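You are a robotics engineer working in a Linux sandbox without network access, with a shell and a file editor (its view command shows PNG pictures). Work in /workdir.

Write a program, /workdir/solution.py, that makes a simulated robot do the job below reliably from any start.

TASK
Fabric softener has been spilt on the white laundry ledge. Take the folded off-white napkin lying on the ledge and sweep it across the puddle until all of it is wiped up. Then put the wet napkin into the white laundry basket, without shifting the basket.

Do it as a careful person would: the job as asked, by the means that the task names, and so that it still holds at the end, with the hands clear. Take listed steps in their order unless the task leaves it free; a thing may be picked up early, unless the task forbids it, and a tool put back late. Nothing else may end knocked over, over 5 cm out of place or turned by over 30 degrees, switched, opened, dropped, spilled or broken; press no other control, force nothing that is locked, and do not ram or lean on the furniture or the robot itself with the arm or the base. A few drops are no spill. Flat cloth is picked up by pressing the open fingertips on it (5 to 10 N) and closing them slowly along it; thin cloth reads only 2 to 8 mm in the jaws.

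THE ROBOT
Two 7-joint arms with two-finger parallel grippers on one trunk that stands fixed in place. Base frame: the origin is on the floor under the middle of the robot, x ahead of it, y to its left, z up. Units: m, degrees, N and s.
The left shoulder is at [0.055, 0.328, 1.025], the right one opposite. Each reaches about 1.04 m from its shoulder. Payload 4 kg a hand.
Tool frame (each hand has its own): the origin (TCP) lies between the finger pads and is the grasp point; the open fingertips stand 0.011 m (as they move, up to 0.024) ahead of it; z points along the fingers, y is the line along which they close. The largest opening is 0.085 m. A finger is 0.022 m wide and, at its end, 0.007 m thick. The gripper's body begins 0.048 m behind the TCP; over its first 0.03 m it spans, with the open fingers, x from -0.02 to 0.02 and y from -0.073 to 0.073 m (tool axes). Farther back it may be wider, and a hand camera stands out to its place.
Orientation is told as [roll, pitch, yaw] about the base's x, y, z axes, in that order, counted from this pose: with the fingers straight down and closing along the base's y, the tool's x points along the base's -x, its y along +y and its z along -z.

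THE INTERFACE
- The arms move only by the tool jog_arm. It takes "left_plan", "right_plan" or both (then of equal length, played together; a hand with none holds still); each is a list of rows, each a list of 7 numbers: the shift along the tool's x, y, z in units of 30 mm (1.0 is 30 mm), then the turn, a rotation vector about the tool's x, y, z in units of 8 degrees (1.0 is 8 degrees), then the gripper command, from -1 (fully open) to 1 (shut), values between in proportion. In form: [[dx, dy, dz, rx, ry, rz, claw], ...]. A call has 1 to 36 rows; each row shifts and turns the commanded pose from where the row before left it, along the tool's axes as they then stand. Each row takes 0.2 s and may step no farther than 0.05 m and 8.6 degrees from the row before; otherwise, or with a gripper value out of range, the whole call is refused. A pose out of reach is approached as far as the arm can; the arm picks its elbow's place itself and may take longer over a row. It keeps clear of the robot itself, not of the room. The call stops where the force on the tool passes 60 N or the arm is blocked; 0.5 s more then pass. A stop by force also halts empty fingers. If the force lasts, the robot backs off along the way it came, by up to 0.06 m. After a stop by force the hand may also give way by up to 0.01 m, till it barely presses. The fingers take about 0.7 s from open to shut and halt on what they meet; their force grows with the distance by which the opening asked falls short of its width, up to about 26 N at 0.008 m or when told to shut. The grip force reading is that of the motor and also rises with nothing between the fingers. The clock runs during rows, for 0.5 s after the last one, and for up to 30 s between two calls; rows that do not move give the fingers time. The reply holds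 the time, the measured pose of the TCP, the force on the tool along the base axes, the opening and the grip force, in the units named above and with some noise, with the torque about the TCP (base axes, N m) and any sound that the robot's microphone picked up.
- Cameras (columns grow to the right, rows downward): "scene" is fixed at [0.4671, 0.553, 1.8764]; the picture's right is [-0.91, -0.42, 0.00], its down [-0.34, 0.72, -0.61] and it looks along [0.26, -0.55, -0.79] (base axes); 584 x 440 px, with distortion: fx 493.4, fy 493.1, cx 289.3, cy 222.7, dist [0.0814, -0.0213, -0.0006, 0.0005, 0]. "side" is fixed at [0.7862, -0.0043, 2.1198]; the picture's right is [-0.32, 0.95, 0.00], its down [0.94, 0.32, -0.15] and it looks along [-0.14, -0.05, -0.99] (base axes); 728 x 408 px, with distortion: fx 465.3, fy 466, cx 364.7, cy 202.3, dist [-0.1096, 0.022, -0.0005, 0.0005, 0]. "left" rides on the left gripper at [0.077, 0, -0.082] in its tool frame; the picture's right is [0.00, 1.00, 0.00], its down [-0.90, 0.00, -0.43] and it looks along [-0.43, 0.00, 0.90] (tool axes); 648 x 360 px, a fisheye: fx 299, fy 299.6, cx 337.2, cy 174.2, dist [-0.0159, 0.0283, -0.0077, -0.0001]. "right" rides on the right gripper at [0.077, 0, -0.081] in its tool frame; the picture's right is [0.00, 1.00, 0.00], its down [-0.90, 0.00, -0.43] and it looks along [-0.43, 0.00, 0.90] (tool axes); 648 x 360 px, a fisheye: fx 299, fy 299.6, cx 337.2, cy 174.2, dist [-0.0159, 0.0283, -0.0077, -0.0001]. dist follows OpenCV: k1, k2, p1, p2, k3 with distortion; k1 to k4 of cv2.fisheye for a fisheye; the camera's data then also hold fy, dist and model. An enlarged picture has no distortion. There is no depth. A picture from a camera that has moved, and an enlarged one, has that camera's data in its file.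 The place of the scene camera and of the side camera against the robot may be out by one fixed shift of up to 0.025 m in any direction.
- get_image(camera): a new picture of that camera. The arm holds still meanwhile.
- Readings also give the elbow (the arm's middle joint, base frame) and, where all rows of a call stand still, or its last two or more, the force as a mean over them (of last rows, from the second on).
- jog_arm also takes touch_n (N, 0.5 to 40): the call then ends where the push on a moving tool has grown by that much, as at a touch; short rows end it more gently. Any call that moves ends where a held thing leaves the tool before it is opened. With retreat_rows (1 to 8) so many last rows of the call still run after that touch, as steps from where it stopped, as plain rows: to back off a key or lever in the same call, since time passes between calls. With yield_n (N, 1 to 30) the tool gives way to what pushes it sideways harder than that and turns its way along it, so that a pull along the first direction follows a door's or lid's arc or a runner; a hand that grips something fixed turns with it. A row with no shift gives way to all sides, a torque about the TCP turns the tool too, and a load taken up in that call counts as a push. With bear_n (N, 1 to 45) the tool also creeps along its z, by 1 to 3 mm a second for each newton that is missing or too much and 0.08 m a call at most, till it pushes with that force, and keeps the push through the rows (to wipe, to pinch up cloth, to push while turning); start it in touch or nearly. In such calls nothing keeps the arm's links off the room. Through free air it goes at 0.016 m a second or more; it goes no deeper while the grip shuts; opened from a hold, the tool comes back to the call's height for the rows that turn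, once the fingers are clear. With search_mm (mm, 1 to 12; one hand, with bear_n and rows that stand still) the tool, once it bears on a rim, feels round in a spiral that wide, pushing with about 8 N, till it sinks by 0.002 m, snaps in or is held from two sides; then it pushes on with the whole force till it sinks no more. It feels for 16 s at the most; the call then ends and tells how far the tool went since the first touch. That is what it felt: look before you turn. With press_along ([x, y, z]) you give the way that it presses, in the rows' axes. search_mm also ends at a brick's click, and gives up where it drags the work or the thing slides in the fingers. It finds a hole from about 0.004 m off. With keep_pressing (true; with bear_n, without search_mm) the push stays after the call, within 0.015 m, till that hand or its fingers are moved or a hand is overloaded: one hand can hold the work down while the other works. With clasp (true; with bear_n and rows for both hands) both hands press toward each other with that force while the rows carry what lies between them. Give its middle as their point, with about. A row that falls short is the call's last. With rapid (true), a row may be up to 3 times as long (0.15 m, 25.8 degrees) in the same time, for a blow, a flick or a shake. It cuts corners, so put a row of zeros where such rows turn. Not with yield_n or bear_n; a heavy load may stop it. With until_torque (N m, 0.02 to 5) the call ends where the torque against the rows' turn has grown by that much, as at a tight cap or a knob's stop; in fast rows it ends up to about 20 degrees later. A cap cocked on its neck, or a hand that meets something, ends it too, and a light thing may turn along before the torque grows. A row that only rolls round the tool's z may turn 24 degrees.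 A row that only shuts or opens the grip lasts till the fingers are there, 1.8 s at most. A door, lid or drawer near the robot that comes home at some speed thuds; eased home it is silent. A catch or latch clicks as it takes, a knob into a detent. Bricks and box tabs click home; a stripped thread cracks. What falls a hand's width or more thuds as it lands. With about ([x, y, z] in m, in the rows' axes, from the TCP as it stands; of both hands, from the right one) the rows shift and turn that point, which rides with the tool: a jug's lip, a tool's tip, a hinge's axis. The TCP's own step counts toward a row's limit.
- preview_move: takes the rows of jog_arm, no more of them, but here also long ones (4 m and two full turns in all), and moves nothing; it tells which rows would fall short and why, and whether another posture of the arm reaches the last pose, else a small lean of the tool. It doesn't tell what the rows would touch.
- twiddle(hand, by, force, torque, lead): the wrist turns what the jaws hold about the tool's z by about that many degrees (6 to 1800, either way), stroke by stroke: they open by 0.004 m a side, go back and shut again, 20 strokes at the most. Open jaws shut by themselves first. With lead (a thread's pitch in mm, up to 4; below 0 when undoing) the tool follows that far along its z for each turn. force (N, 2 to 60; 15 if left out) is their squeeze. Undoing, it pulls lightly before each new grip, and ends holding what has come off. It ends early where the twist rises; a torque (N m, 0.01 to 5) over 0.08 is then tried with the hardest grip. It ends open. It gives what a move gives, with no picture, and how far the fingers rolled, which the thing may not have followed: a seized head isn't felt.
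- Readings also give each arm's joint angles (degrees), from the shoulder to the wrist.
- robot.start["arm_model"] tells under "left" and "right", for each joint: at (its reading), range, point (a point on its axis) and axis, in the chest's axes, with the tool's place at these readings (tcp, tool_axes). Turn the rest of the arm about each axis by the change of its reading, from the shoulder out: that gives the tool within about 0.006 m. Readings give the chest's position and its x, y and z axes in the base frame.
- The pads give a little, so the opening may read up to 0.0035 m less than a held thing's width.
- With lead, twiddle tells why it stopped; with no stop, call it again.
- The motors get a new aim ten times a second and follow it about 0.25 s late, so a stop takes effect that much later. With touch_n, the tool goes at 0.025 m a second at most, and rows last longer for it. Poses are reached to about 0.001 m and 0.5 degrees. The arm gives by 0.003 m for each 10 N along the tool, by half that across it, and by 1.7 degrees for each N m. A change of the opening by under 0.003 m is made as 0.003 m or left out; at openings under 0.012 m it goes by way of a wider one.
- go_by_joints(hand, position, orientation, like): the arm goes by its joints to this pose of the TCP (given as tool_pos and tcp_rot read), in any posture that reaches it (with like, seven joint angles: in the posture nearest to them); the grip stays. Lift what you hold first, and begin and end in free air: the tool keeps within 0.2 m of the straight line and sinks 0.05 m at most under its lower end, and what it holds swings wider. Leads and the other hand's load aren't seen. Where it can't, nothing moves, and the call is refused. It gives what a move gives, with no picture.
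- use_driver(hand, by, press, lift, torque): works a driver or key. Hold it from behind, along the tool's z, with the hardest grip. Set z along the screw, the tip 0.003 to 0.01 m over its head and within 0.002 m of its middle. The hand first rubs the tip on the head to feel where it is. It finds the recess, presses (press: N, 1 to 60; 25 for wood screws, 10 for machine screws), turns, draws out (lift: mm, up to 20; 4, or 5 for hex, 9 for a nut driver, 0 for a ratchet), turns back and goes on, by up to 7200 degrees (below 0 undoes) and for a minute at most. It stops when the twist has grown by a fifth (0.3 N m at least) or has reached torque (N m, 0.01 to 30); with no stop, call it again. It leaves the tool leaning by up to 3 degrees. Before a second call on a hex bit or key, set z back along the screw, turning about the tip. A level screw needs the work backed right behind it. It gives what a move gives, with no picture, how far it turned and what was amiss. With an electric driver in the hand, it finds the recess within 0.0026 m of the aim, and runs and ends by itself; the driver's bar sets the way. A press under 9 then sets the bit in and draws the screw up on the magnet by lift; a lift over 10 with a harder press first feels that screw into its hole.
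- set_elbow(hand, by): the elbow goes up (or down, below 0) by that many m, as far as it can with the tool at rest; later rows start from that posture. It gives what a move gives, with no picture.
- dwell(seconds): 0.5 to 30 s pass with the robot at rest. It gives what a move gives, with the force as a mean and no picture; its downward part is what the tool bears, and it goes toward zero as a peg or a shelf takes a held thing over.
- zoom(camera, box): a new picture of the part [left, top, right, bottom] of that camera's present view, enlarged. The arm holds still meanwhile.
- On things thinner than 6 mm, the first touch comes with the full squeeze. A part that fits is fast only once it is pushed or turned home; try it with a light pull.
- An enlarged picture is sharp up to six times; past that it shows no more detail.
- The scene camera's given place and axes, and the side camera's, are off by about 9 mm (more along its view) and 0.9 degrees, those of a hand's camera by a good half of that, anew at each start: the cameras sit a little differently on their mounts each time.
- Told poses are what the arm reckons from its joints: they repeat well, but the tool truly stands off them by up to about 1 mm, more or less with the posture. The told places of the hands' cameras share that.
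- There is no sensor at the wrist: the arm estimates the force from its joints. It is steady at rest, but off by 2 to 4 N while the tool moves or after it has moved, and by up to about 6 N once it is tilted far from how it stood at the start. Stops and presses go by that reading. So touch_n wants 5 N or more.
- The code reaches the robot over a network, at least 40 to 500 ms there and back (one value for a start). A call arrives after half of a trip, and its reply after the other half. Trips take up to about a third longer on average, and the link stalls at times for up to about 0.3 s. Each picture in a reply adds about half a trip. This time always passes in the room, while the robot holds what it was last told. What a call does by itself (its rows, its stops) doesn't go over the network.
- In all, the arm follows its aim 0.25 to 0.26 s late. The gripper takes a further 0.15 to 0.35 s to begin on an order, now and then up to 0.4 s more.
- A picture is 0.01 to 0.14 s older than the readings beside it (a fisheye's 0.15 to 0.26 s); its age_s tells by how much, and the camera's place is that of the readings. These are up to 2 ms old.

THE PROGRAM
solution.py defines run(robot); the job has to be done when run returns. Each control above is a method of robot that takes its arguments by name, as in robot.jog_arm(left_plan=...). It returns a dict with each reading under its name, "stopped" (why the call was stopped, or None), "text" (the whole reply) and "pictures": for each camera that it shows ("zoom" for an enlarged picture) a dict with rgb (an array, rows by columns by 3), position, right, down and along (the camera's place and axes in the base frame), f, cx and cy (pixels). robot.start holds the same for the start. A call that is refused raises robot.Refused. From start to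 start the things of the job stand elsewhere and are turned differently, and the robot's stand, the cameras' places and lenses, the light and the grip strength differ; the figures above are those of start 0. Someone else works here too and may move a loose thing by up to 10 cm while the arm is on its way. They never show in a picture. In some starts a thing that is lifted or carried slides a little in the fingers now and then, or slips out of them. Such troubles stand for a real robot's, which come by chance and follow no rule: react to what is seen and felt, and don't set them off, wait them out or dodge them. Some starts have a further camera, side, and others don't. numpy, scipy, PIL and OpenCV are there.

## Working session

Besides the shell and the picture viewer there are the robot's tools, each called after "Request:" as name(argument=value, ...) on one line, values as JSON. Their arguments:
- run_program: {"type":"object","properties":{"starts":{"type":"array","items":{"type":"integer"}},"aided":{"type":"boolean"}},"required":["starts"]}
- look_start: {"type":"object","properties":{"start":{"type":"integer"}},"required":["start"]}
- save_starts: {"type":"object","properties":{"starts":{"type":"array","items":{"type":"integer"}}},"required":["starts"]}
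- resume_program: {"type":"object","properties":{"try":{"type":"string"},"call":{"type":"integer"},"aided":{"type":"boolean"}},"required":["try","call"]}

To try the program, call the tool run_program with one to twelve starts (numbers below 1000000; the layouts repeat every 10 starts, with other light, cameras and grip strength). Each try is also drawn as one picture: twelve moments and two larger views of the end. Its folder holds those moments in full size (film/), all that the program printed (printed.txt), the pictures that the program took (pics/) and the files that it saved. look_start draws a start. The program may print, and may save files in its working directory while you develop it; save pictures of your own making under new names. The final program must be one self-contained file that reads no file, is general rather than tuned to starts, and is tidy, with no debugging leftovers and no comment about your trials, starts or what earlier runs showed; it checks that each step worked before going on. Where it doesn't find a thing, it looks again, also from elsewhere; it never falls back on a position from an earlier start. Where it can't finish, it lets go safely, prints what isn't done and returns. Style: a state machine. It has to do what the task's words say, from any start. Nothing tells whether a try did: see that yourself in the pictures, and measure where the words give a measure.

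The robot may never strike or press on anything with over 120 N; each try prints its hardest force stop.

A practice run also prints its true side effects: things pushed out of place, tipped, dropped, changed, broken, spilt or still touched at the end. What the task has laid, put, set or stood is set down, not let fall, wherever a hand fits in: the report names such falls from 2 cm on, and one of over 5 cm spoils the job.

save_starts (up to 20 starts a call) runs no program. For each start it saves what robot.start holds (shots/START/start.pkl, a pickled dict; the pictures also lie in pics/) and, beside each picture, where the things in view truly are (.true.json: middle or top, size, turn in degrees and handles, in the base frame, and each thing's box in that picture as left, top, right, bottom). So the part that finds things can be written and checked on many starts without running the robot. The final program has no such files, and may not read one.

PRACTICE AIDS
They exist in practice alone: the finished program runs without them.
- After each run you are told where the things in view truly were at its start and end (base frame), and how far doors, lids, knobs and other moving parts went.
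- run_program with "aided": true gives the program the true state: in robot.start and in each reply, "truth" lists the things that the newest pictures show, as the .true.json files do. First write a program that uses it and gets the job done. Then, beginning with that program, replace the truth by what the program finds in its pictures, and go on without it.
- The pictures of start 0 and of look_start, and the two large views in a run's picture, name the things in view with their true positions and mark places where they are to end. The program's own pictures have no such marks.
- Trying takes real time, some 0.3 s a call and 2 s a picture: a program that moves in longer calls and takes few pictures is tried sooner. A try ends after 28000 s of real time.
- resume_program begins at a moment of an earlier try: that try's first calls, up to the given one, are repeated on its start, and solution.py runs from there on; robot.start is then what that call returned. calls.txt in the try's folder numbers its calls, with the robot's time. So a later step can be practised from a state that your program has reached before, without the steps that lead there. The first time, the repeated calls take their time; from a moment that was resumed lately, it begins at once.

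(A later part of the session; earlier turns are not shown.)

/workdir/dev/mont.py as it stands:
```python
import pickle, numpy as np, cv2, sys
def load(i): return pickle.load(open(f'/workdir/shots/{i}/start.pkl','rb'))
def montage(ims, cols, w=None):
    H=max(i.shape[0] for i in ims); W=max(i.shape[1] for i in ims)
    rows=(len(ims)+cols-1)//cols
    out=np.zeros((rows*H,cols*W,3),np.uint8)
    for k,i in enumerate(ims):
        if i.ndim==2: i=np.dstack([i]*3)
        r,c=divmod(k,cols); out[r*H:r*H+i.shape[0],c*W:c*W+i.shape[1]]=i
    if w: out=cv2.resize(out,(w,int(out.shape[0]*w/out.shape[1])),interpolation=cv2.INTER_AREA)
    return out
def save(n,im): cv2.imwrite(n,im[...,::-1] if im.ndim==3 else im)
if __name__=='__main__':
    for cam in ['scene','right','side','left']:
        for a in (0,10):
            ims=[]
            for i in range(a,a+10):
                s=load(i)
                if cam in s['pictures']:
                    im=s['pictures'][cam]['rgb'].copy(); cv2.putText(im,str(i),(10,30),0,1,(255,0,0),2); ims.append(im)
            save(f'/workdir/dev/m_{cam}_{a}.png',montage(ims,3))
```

View /workdir/dev/m_side_0.png

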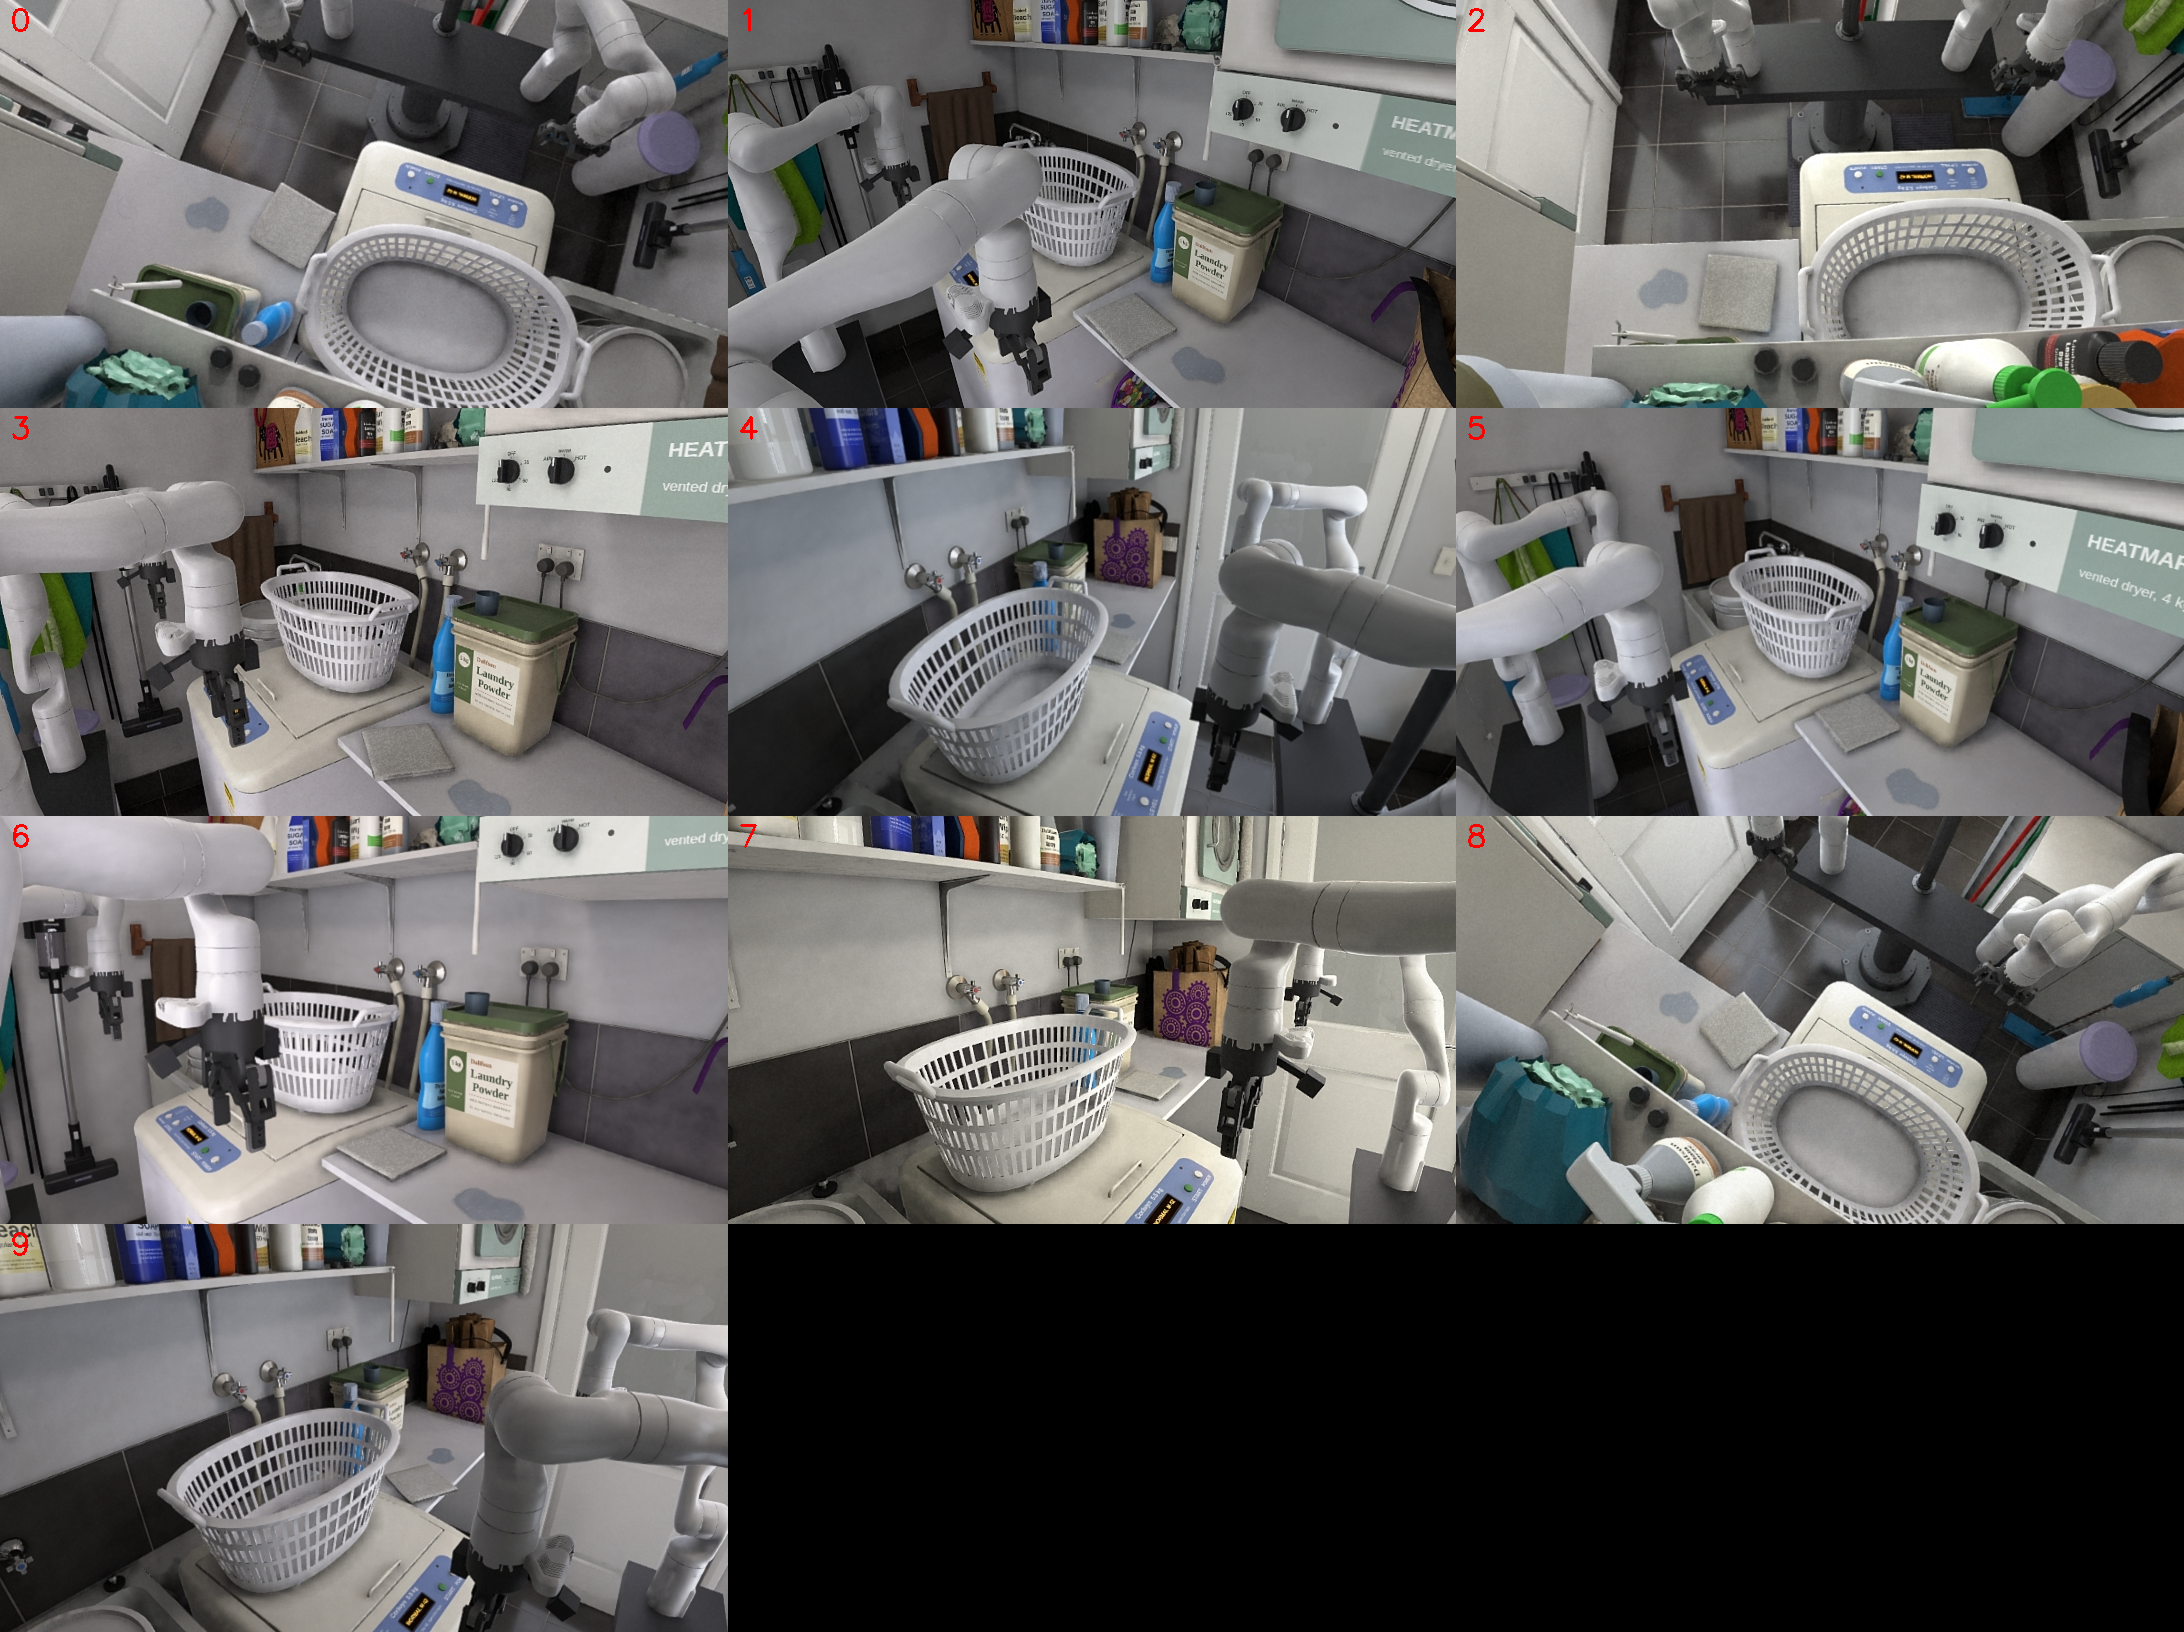

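View /workdir/dev/m_right_0.png

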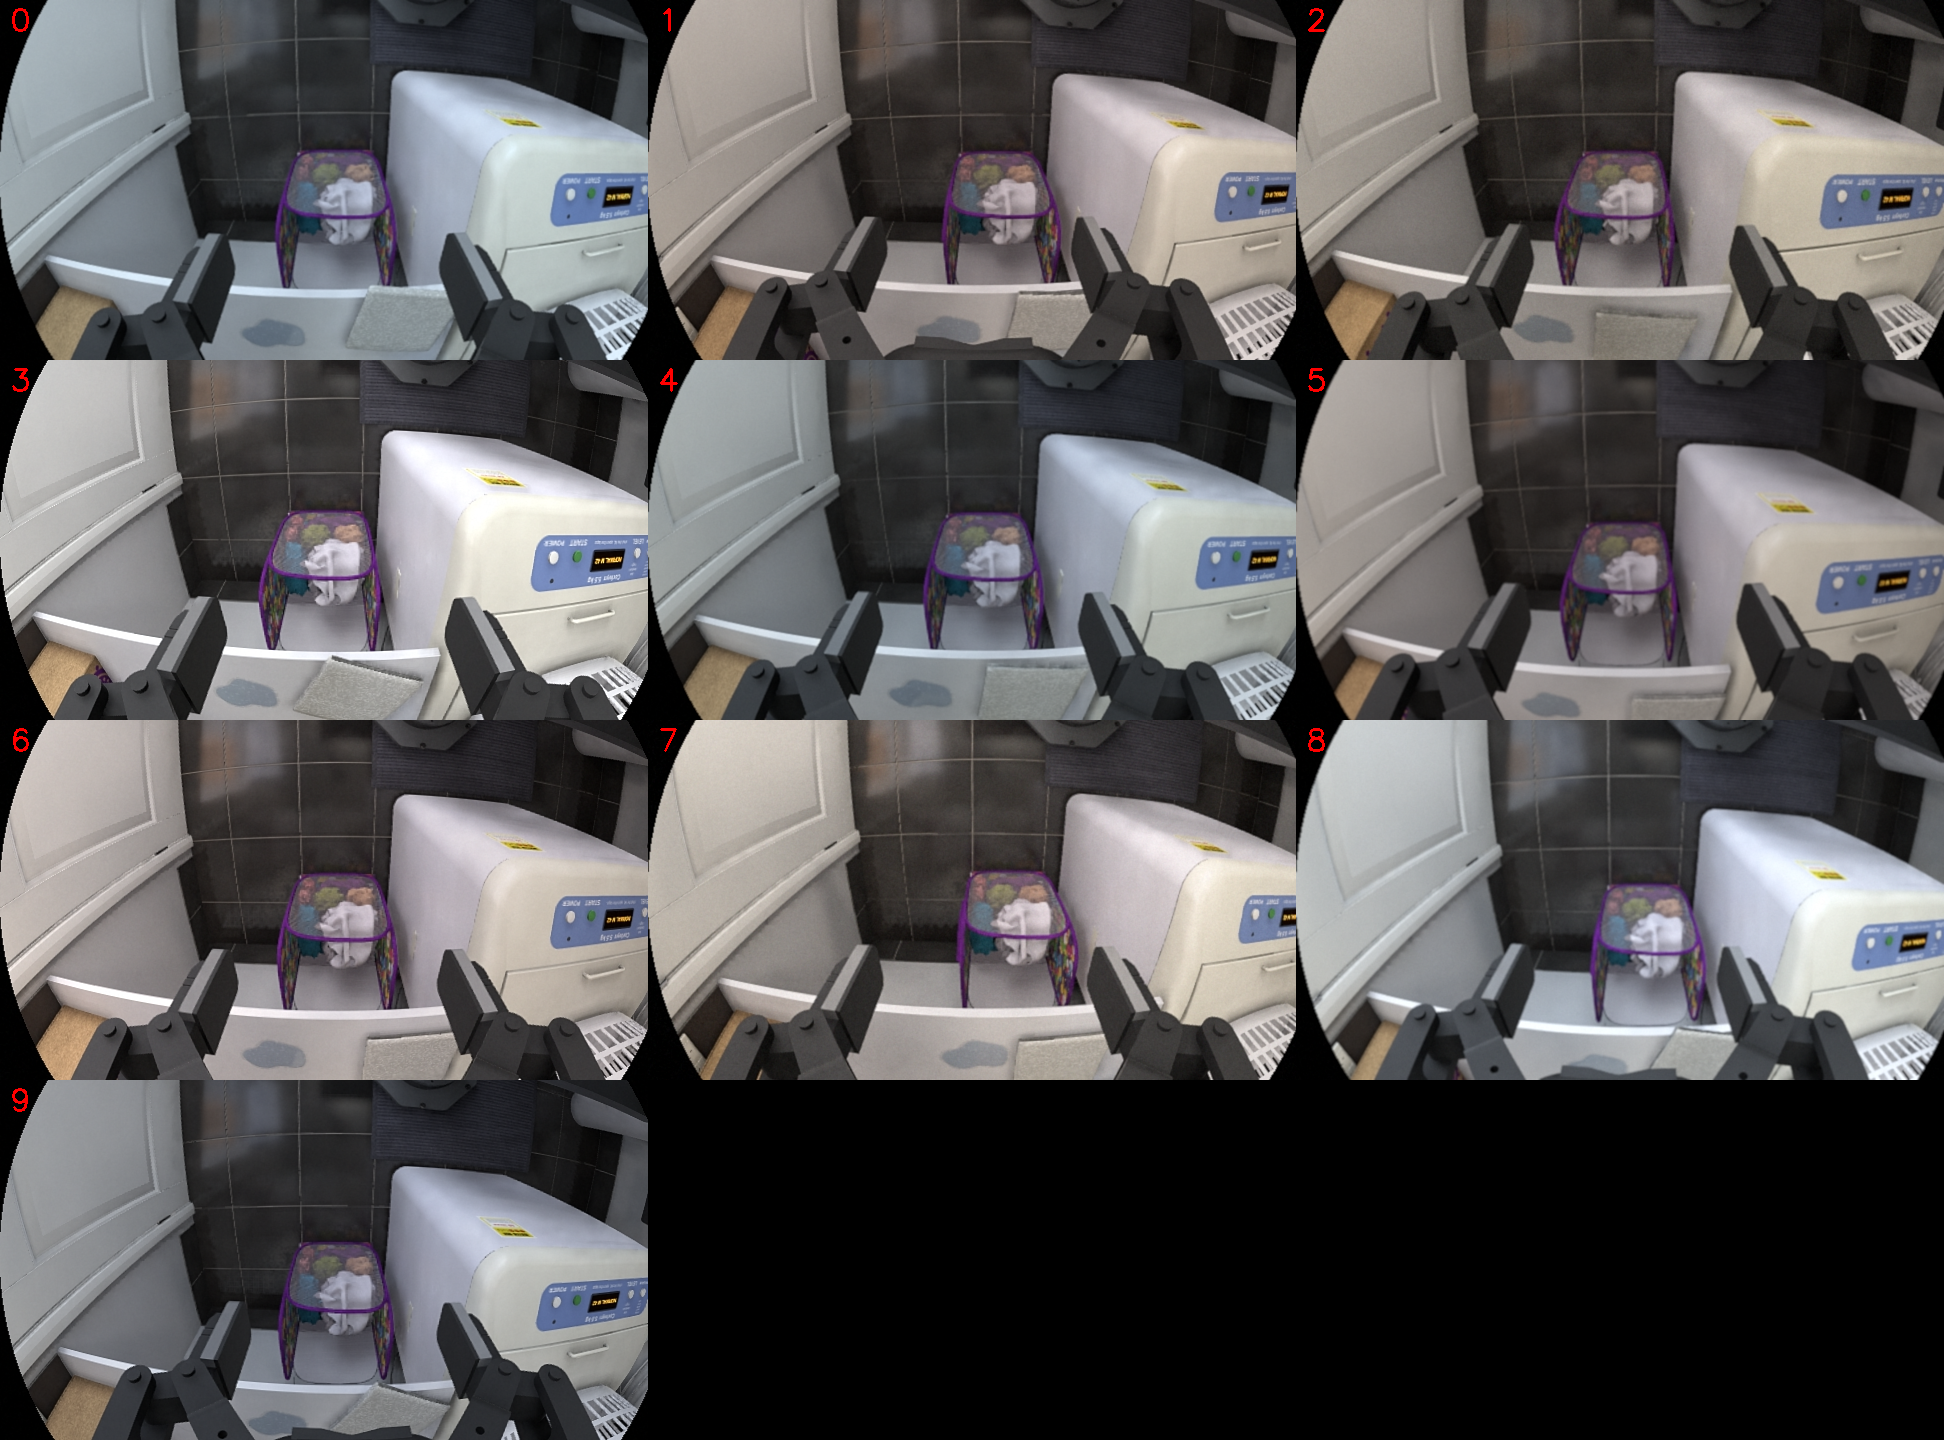

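View /workdir/dev/m_scene_10.png

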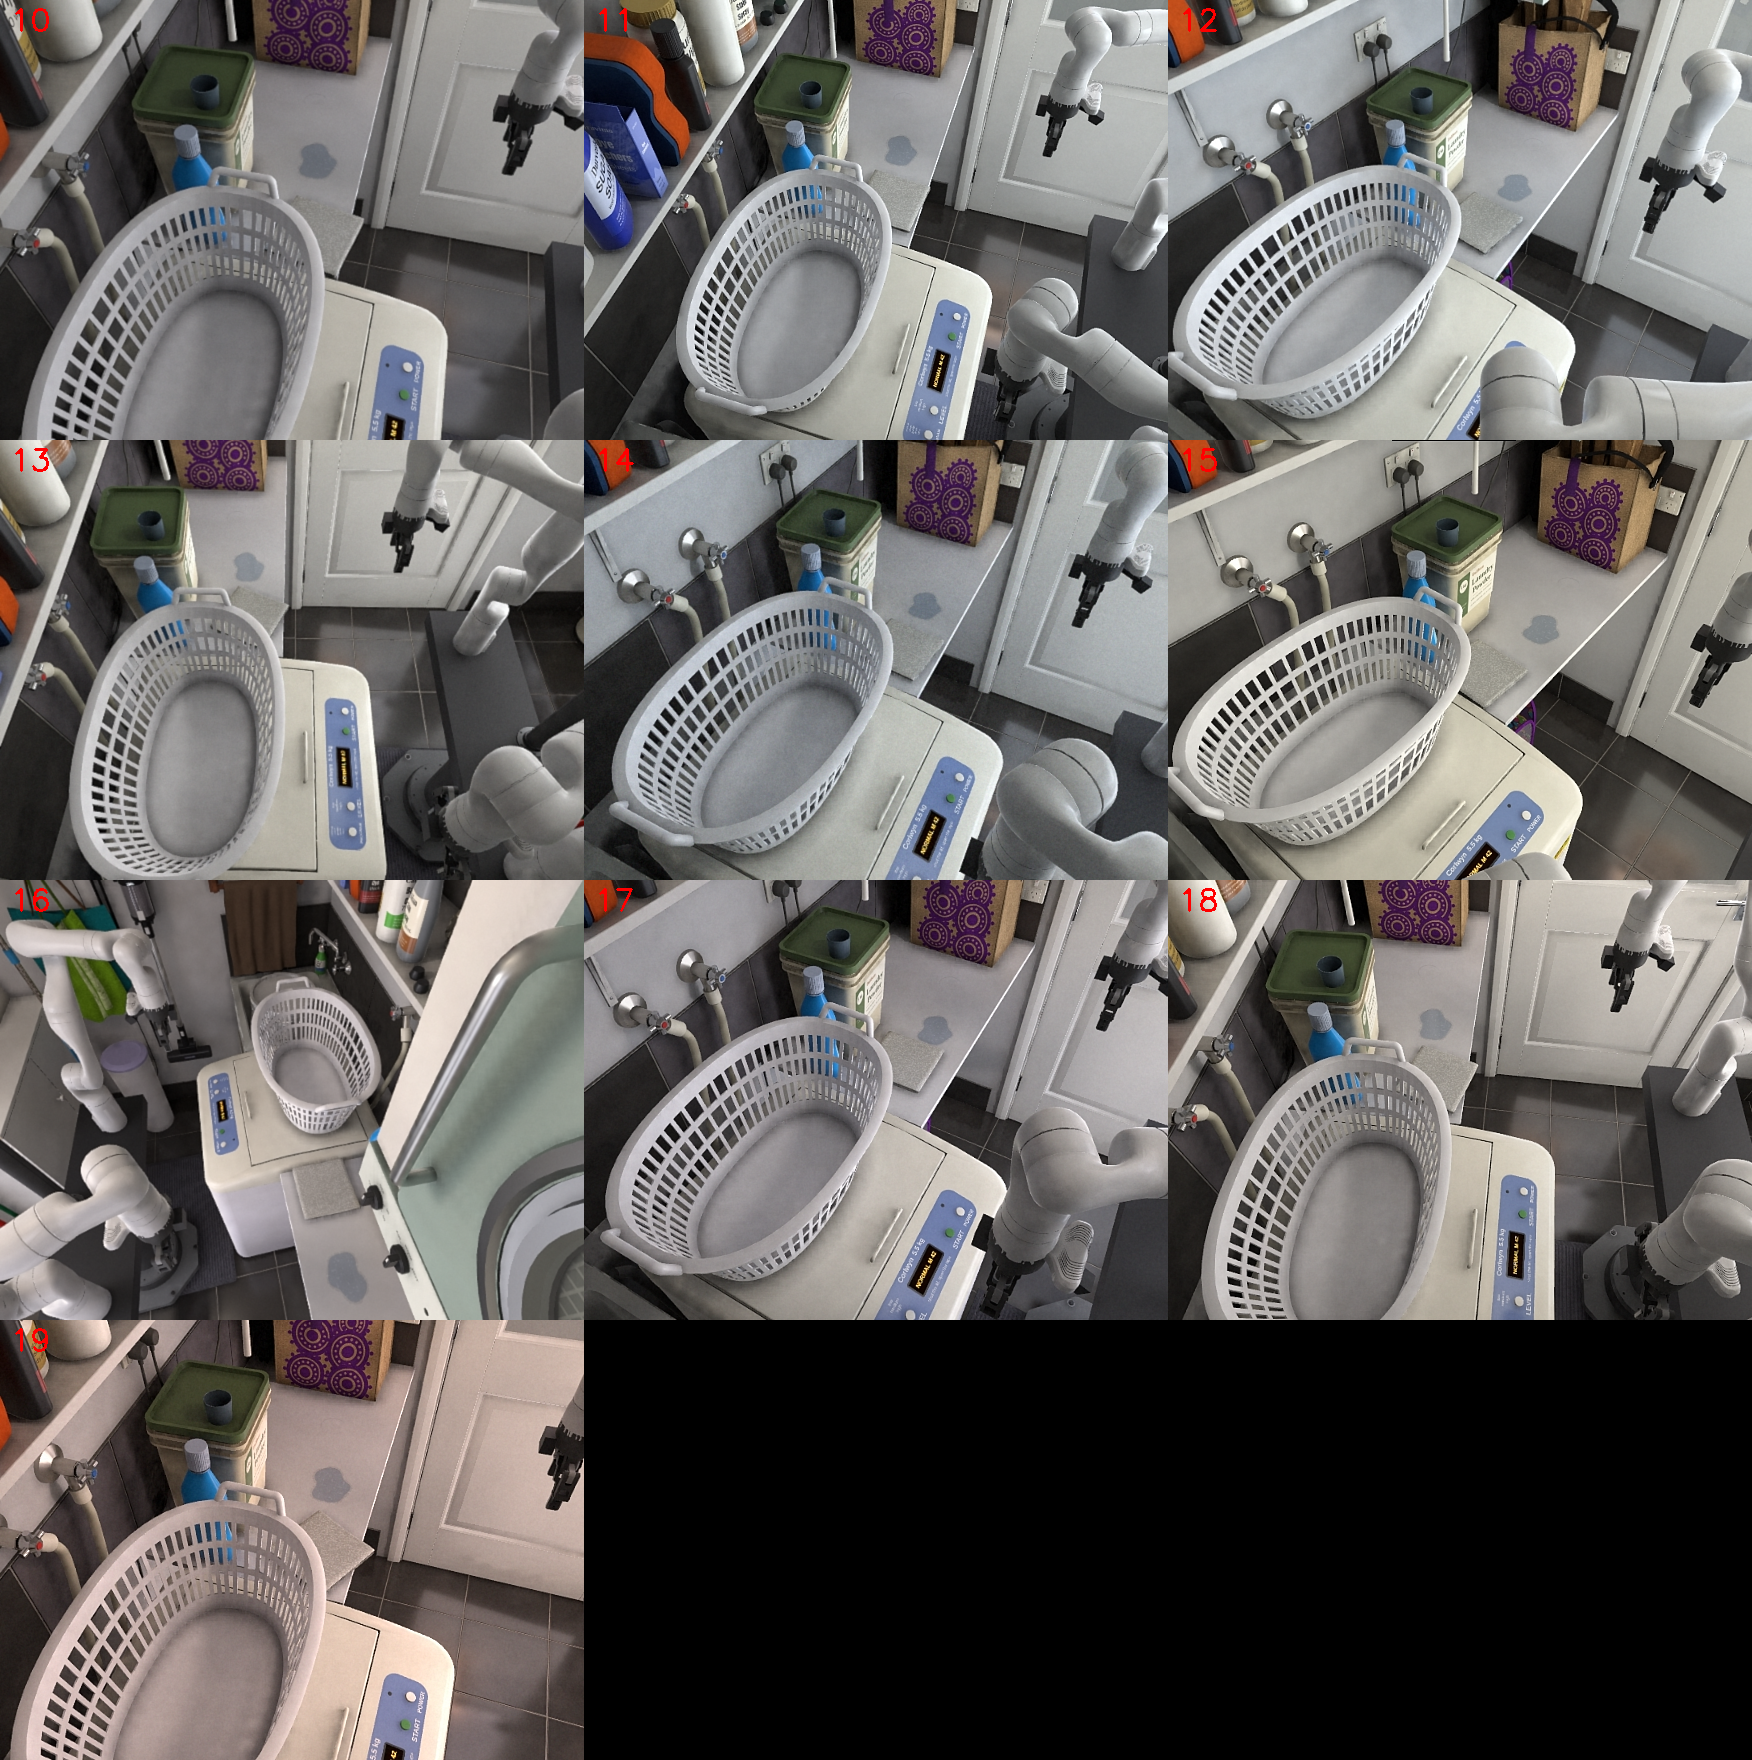

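View /workdir/dev/m_side_10.png

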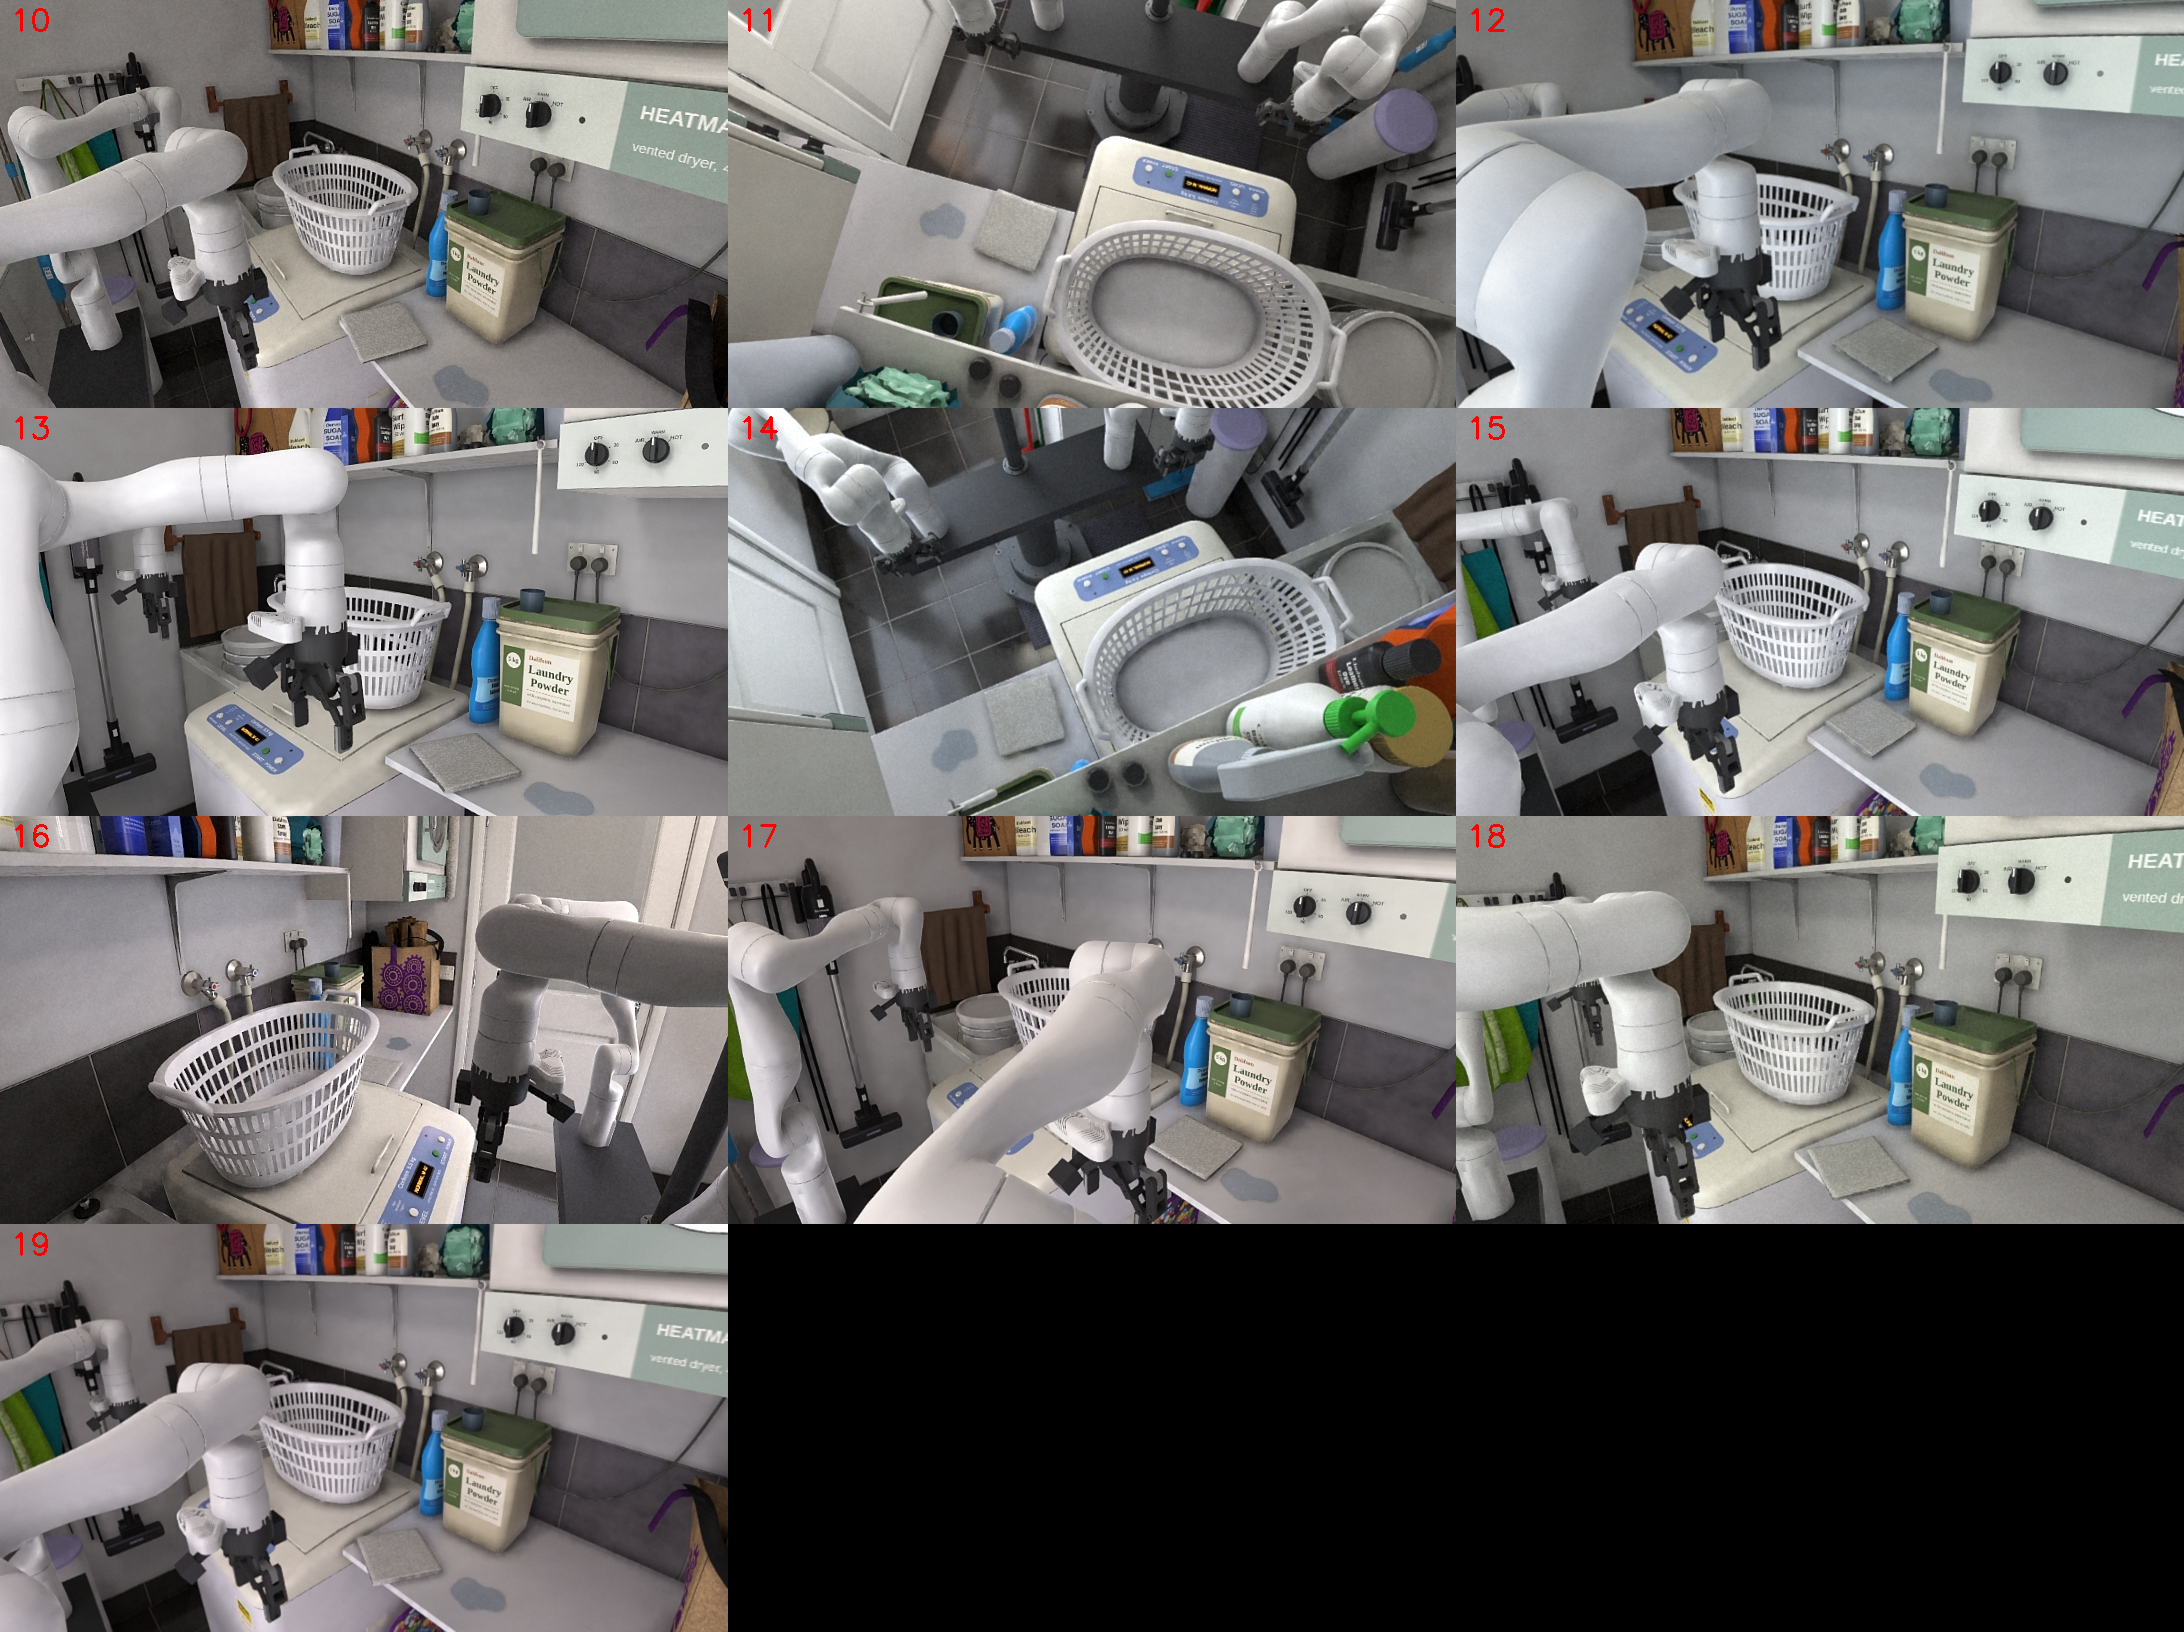

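```bash
cd /workdir; cat > dev/geo.py <<'E'
import pickle, json, numpy as np, cv2
from mont import *
def truth(i):
    t=json.load(open(f'/workdir/shots/{i}/pics/000_scene.true.json'))['things']
    return {x['name']:x for x in t}
def offset(i):
    b=truth(i)['white laundry basket']['top']; return np.array([b[0]-0.835,b[1]-0.185,0])
def project(p, P):
    P=np.asarray(P,float); d=P-np.asarray(p['position'])
    X=d@np.asarray(p['right']); Y=d@np.asarray(p['down']); Z=d@np.asarray(p['along'])
    k=p.get('dist'); m=p.get('model')
    if m=='fisheye':
        r=np.hypot(X,Y)+1e-12; th=np.arctan2(r,Z); t2=th*th
        s=th*(1+t2*(k[0]+t2*(k[1]+t2*(k[2]+t2*k[3]))))/r; x,y=X*s,Y*s
    else:
        x,y=X/Z,Y/Z
        if k is not None:
            r2=x*x+y*y; s=1+r2*(k[0]+r2*(k[1]+r2*k[4]))
            x,y=x*s+2*k[2]*x*y+k[3]*(r2+2*x*x), y*s+k[2]*(r2+2*y*y)+2*k[3]*x*y
    return np.stack([p['cx']+p['f']*x,p['cy']+p.get('fy',p['f'])*y],-1)
def ray(p,uv):
    K=np.array([[p['f'],0,p['cx']],[0,p.get('fy',p['f']),p['cy']],[0,0,1]])
    uv=np.array(uv,float).reshape(-1,1,2)
    if p.get('model')=='fisheye': n=cv2.fisheye.undistortPoints(uv,K,np.array(p['dist'],float))
    else: n=cv2.undistortPoints(uv,K,np.array(p.get('dist',[0,0,0,0,0]),float))
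    n=n.reshape(-1,2)
    d=n[:,:1]*np.array(p['right'])+n[:,1:]*np.array(p['down'])+np.array(p['along'])
    return d/np.linalg.norm(d,axis=1,keepdims=True)
def tri(obs):
    A=np.zeros((3,3));b=np.zeros(3);L=[]
    for i,cam,uv in obs:
        p=load(i)['pictures'][cam]; o=p['position']-offset(i); d=ray(p,uv)[0]
        M=np.eye(3)-np.outer(d,d); A+=M; b+=M@o; L.append((M,o))
    x=np.linalg.solve(A,b)
    return x.round(3),[round(float(np.linalg.norm(M@(x-o))),3) for M,o in L]
def onz(i,cam,uv,z):
    p=load(i)['pictures'][cam]; o=p['position']-offset(i); d=ray(p,uv)[0]
    return (o+d*(z-o[2])/d[2]).round(3)
def ortho(p,z,x0,x1,y0,y1,res):
    xs=np.arange(x1,x0,-res); ys=np.arange(y1,y0,-res)
    X,Y=np.meshgrid(xs,ys,indexing='ij')
    uv=project(p,np.stack([X,Y,np.full_like(X,z)],-1)).astype(np.float32)
    return cv2.remap(p['rgb'],uv[...,0],uv[...,1],cv2.INTER_LINEAR)
E
cd dev; python3 -c "
from geo import *
def S(i,x,y):
    k=i%10; r,c=divmod(k,3); return (i,'side',(x-728*c,y-408*r))
def C(i,x,y):
    k=i%10; r,c=divmod(k,3); return (i,'scene',(x-584*c,y-440*r))
print('dryer LL front', tri([S(1,1210,126),S(3,477,504),S(5,1918,541),S(6,479,879),S(10,463,121),S(12,1963,102),S(13,558,491),S(7,1186,918),S(9,461,1302),S(16,406,900)]))
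print('cord bottom', tri([S(1,1206,159),S(3,484,558),S(6,475,953),S(13,535,553),S(7,1123,953),S(9,392,1341),S(0,180,285),S(11,925,295),C(15,1475,492)]))
print('cord top', tri([S(13,541,445),S(7,1123,886),S(9,392,1269),S(0,118,284),S(11,868,301),S(12,1948,47)]))
print('bottle top', tri([S(1,1173,184),S(3,453,598),S(6,435,1003),S(13,491,600),C(0,214,96),C(10,186,131),S(0,254,333),S(11,1003,340)]))
print('ledge corner', tri([S(3,338,735),S(6,322,1153),S(13,386,756),S(2,1799,239),S(11,1075,207)]))
print('shelf left end', tri([S(1,970,40),S(10,269,50),S(12,1634,62),S(15,1670,455)]))
print('handle', tri([C(10,216,172),C(13,177,591),C(19,222,1485),C(0,231,130),C(3,251,575)]), tri([C(10,270,179),C(13,226,594),C(19,280,1495),C(0,275,142),C(3,295,590)]))
print('tub lid corners', tri([C(10,251,57),C(0,284,44),C(3,329,500),C(19,270,1371)]),tri([C(10,228,127),C(0,247,100),C(3,288,558),C(19,241,1443)]))
for i in range(10):
    print(i,offset(i),np.array(truth(i)['folded napkin']['centre'])-offset(i),truth(i)['folded napkin']['yaw'])
ims=[]
for i in [0,2,8,11,14,3]:
    p=dict(load(i)['pictures']['side']); p['position']=p['position']-offset(i)
    im=ortho(p,0.9,0.5,1.1,-0.7,0.1,0.00125)
    for x in np.arange(0.5,1.1,0.1): cv2.line(im,(0,int((1.1-x)/0.00125)),(20,int((1.1-x)/0.00125)),(255,0,0)); cv2.putText(im,'%.1f'%x,(22,int((1.1-x)/0.00125)+4),0,0.4,(255,0,0))
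    for y in np.arange(-0.7,0.1,0.1): cv2.line(im,(int((0.1-y)/0.00125),0),(int((0.1-y)/0.00125),20),(255,0,0)); cv2.putText(im,'%.1f'%y,(int((0.1-y)/0.00125),32),0,0.4,(255,0,0))
    ims.append(im)
save('o.png',montage(ims,3))
"
```

```text
dryer LL front (array([ 0.732, -0.417,  1.431]), [0.008, 0.007, 0.009, 0.013, 0.006, 0.006, 0.011, 0.007, 0.005, 0.013])
cord bottom (array([ 0.9  , -0.306,  1.311]), [0.006, 0.005, 0.013, 0.005, 0.008, 0.005, 0.016, 0.006, 0.017])
cord top (array([ 0.902, -0.304,  1.521]), [0.003, 0.007, 0.005, 0.007, 0.006, 0.003])
bottle top (array([ 0.967, -0.167,  1.189]), [0.005, 0.005, 0.01, 0.01, 0.014, 0.013, 0.007, 0.011])
ledge corner (array([ 0.655, -0.122,  0.891]), [0.002, 0.019, 0.02, 0.016, 0.021])
shelf left end (array([0.871, 0.925, 1.527]), [0.017, 0.018, 0.014, 0.011])
handle (array([ 0.898, -0.12 ,  1.161]), [0.021, 0.015, 0.01, 0.018, 0.008]) (array([ 0.79 , -0.116,  1.172]), [0.017, 0.006, 0.012, 0.02, 0.013])
tub lid corners (array([ 0.908, -0.414,  1.19 ]), [0.013, 0.023, 0.017, 0.023]) (array([ 0.914, -0.252,  1.133]), [0.009, 0.034, 0.027, 0.02])
0 [0. 0. 0.] [ 0.726 -0.221  0.907] -101.0
1 [0.   0.05 0.  ] [ 0.741 -0.256  0.907] -5.0
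2 [ 0.   -0.05  0.  ] [ 0.783 -0.269  0.907] 83.0
3 [ 0.   -0.05  0.  ] [ 0.752 -0.253  0.907] -25.0
4 [0. 0. 0.] [ 0.757 -0.254  0.907] 84.0
5 [ 0.05 -0.05  0.  ] [ 0.798 -0.209  0.907] -94.0
6 [0. 0. 0.] [ 0.783 -0.203  0.907] -180.0
7 [0.  0.1 0. ] [ 0.794 -0.294  0.907] -179.0
8 [0.05 0.05 0.  ] [ 0.734 -0.254  0.907] 164.0
9 [0.05 0.   0.  ] [ 0.737 -0.237  0.907] -28.0
```

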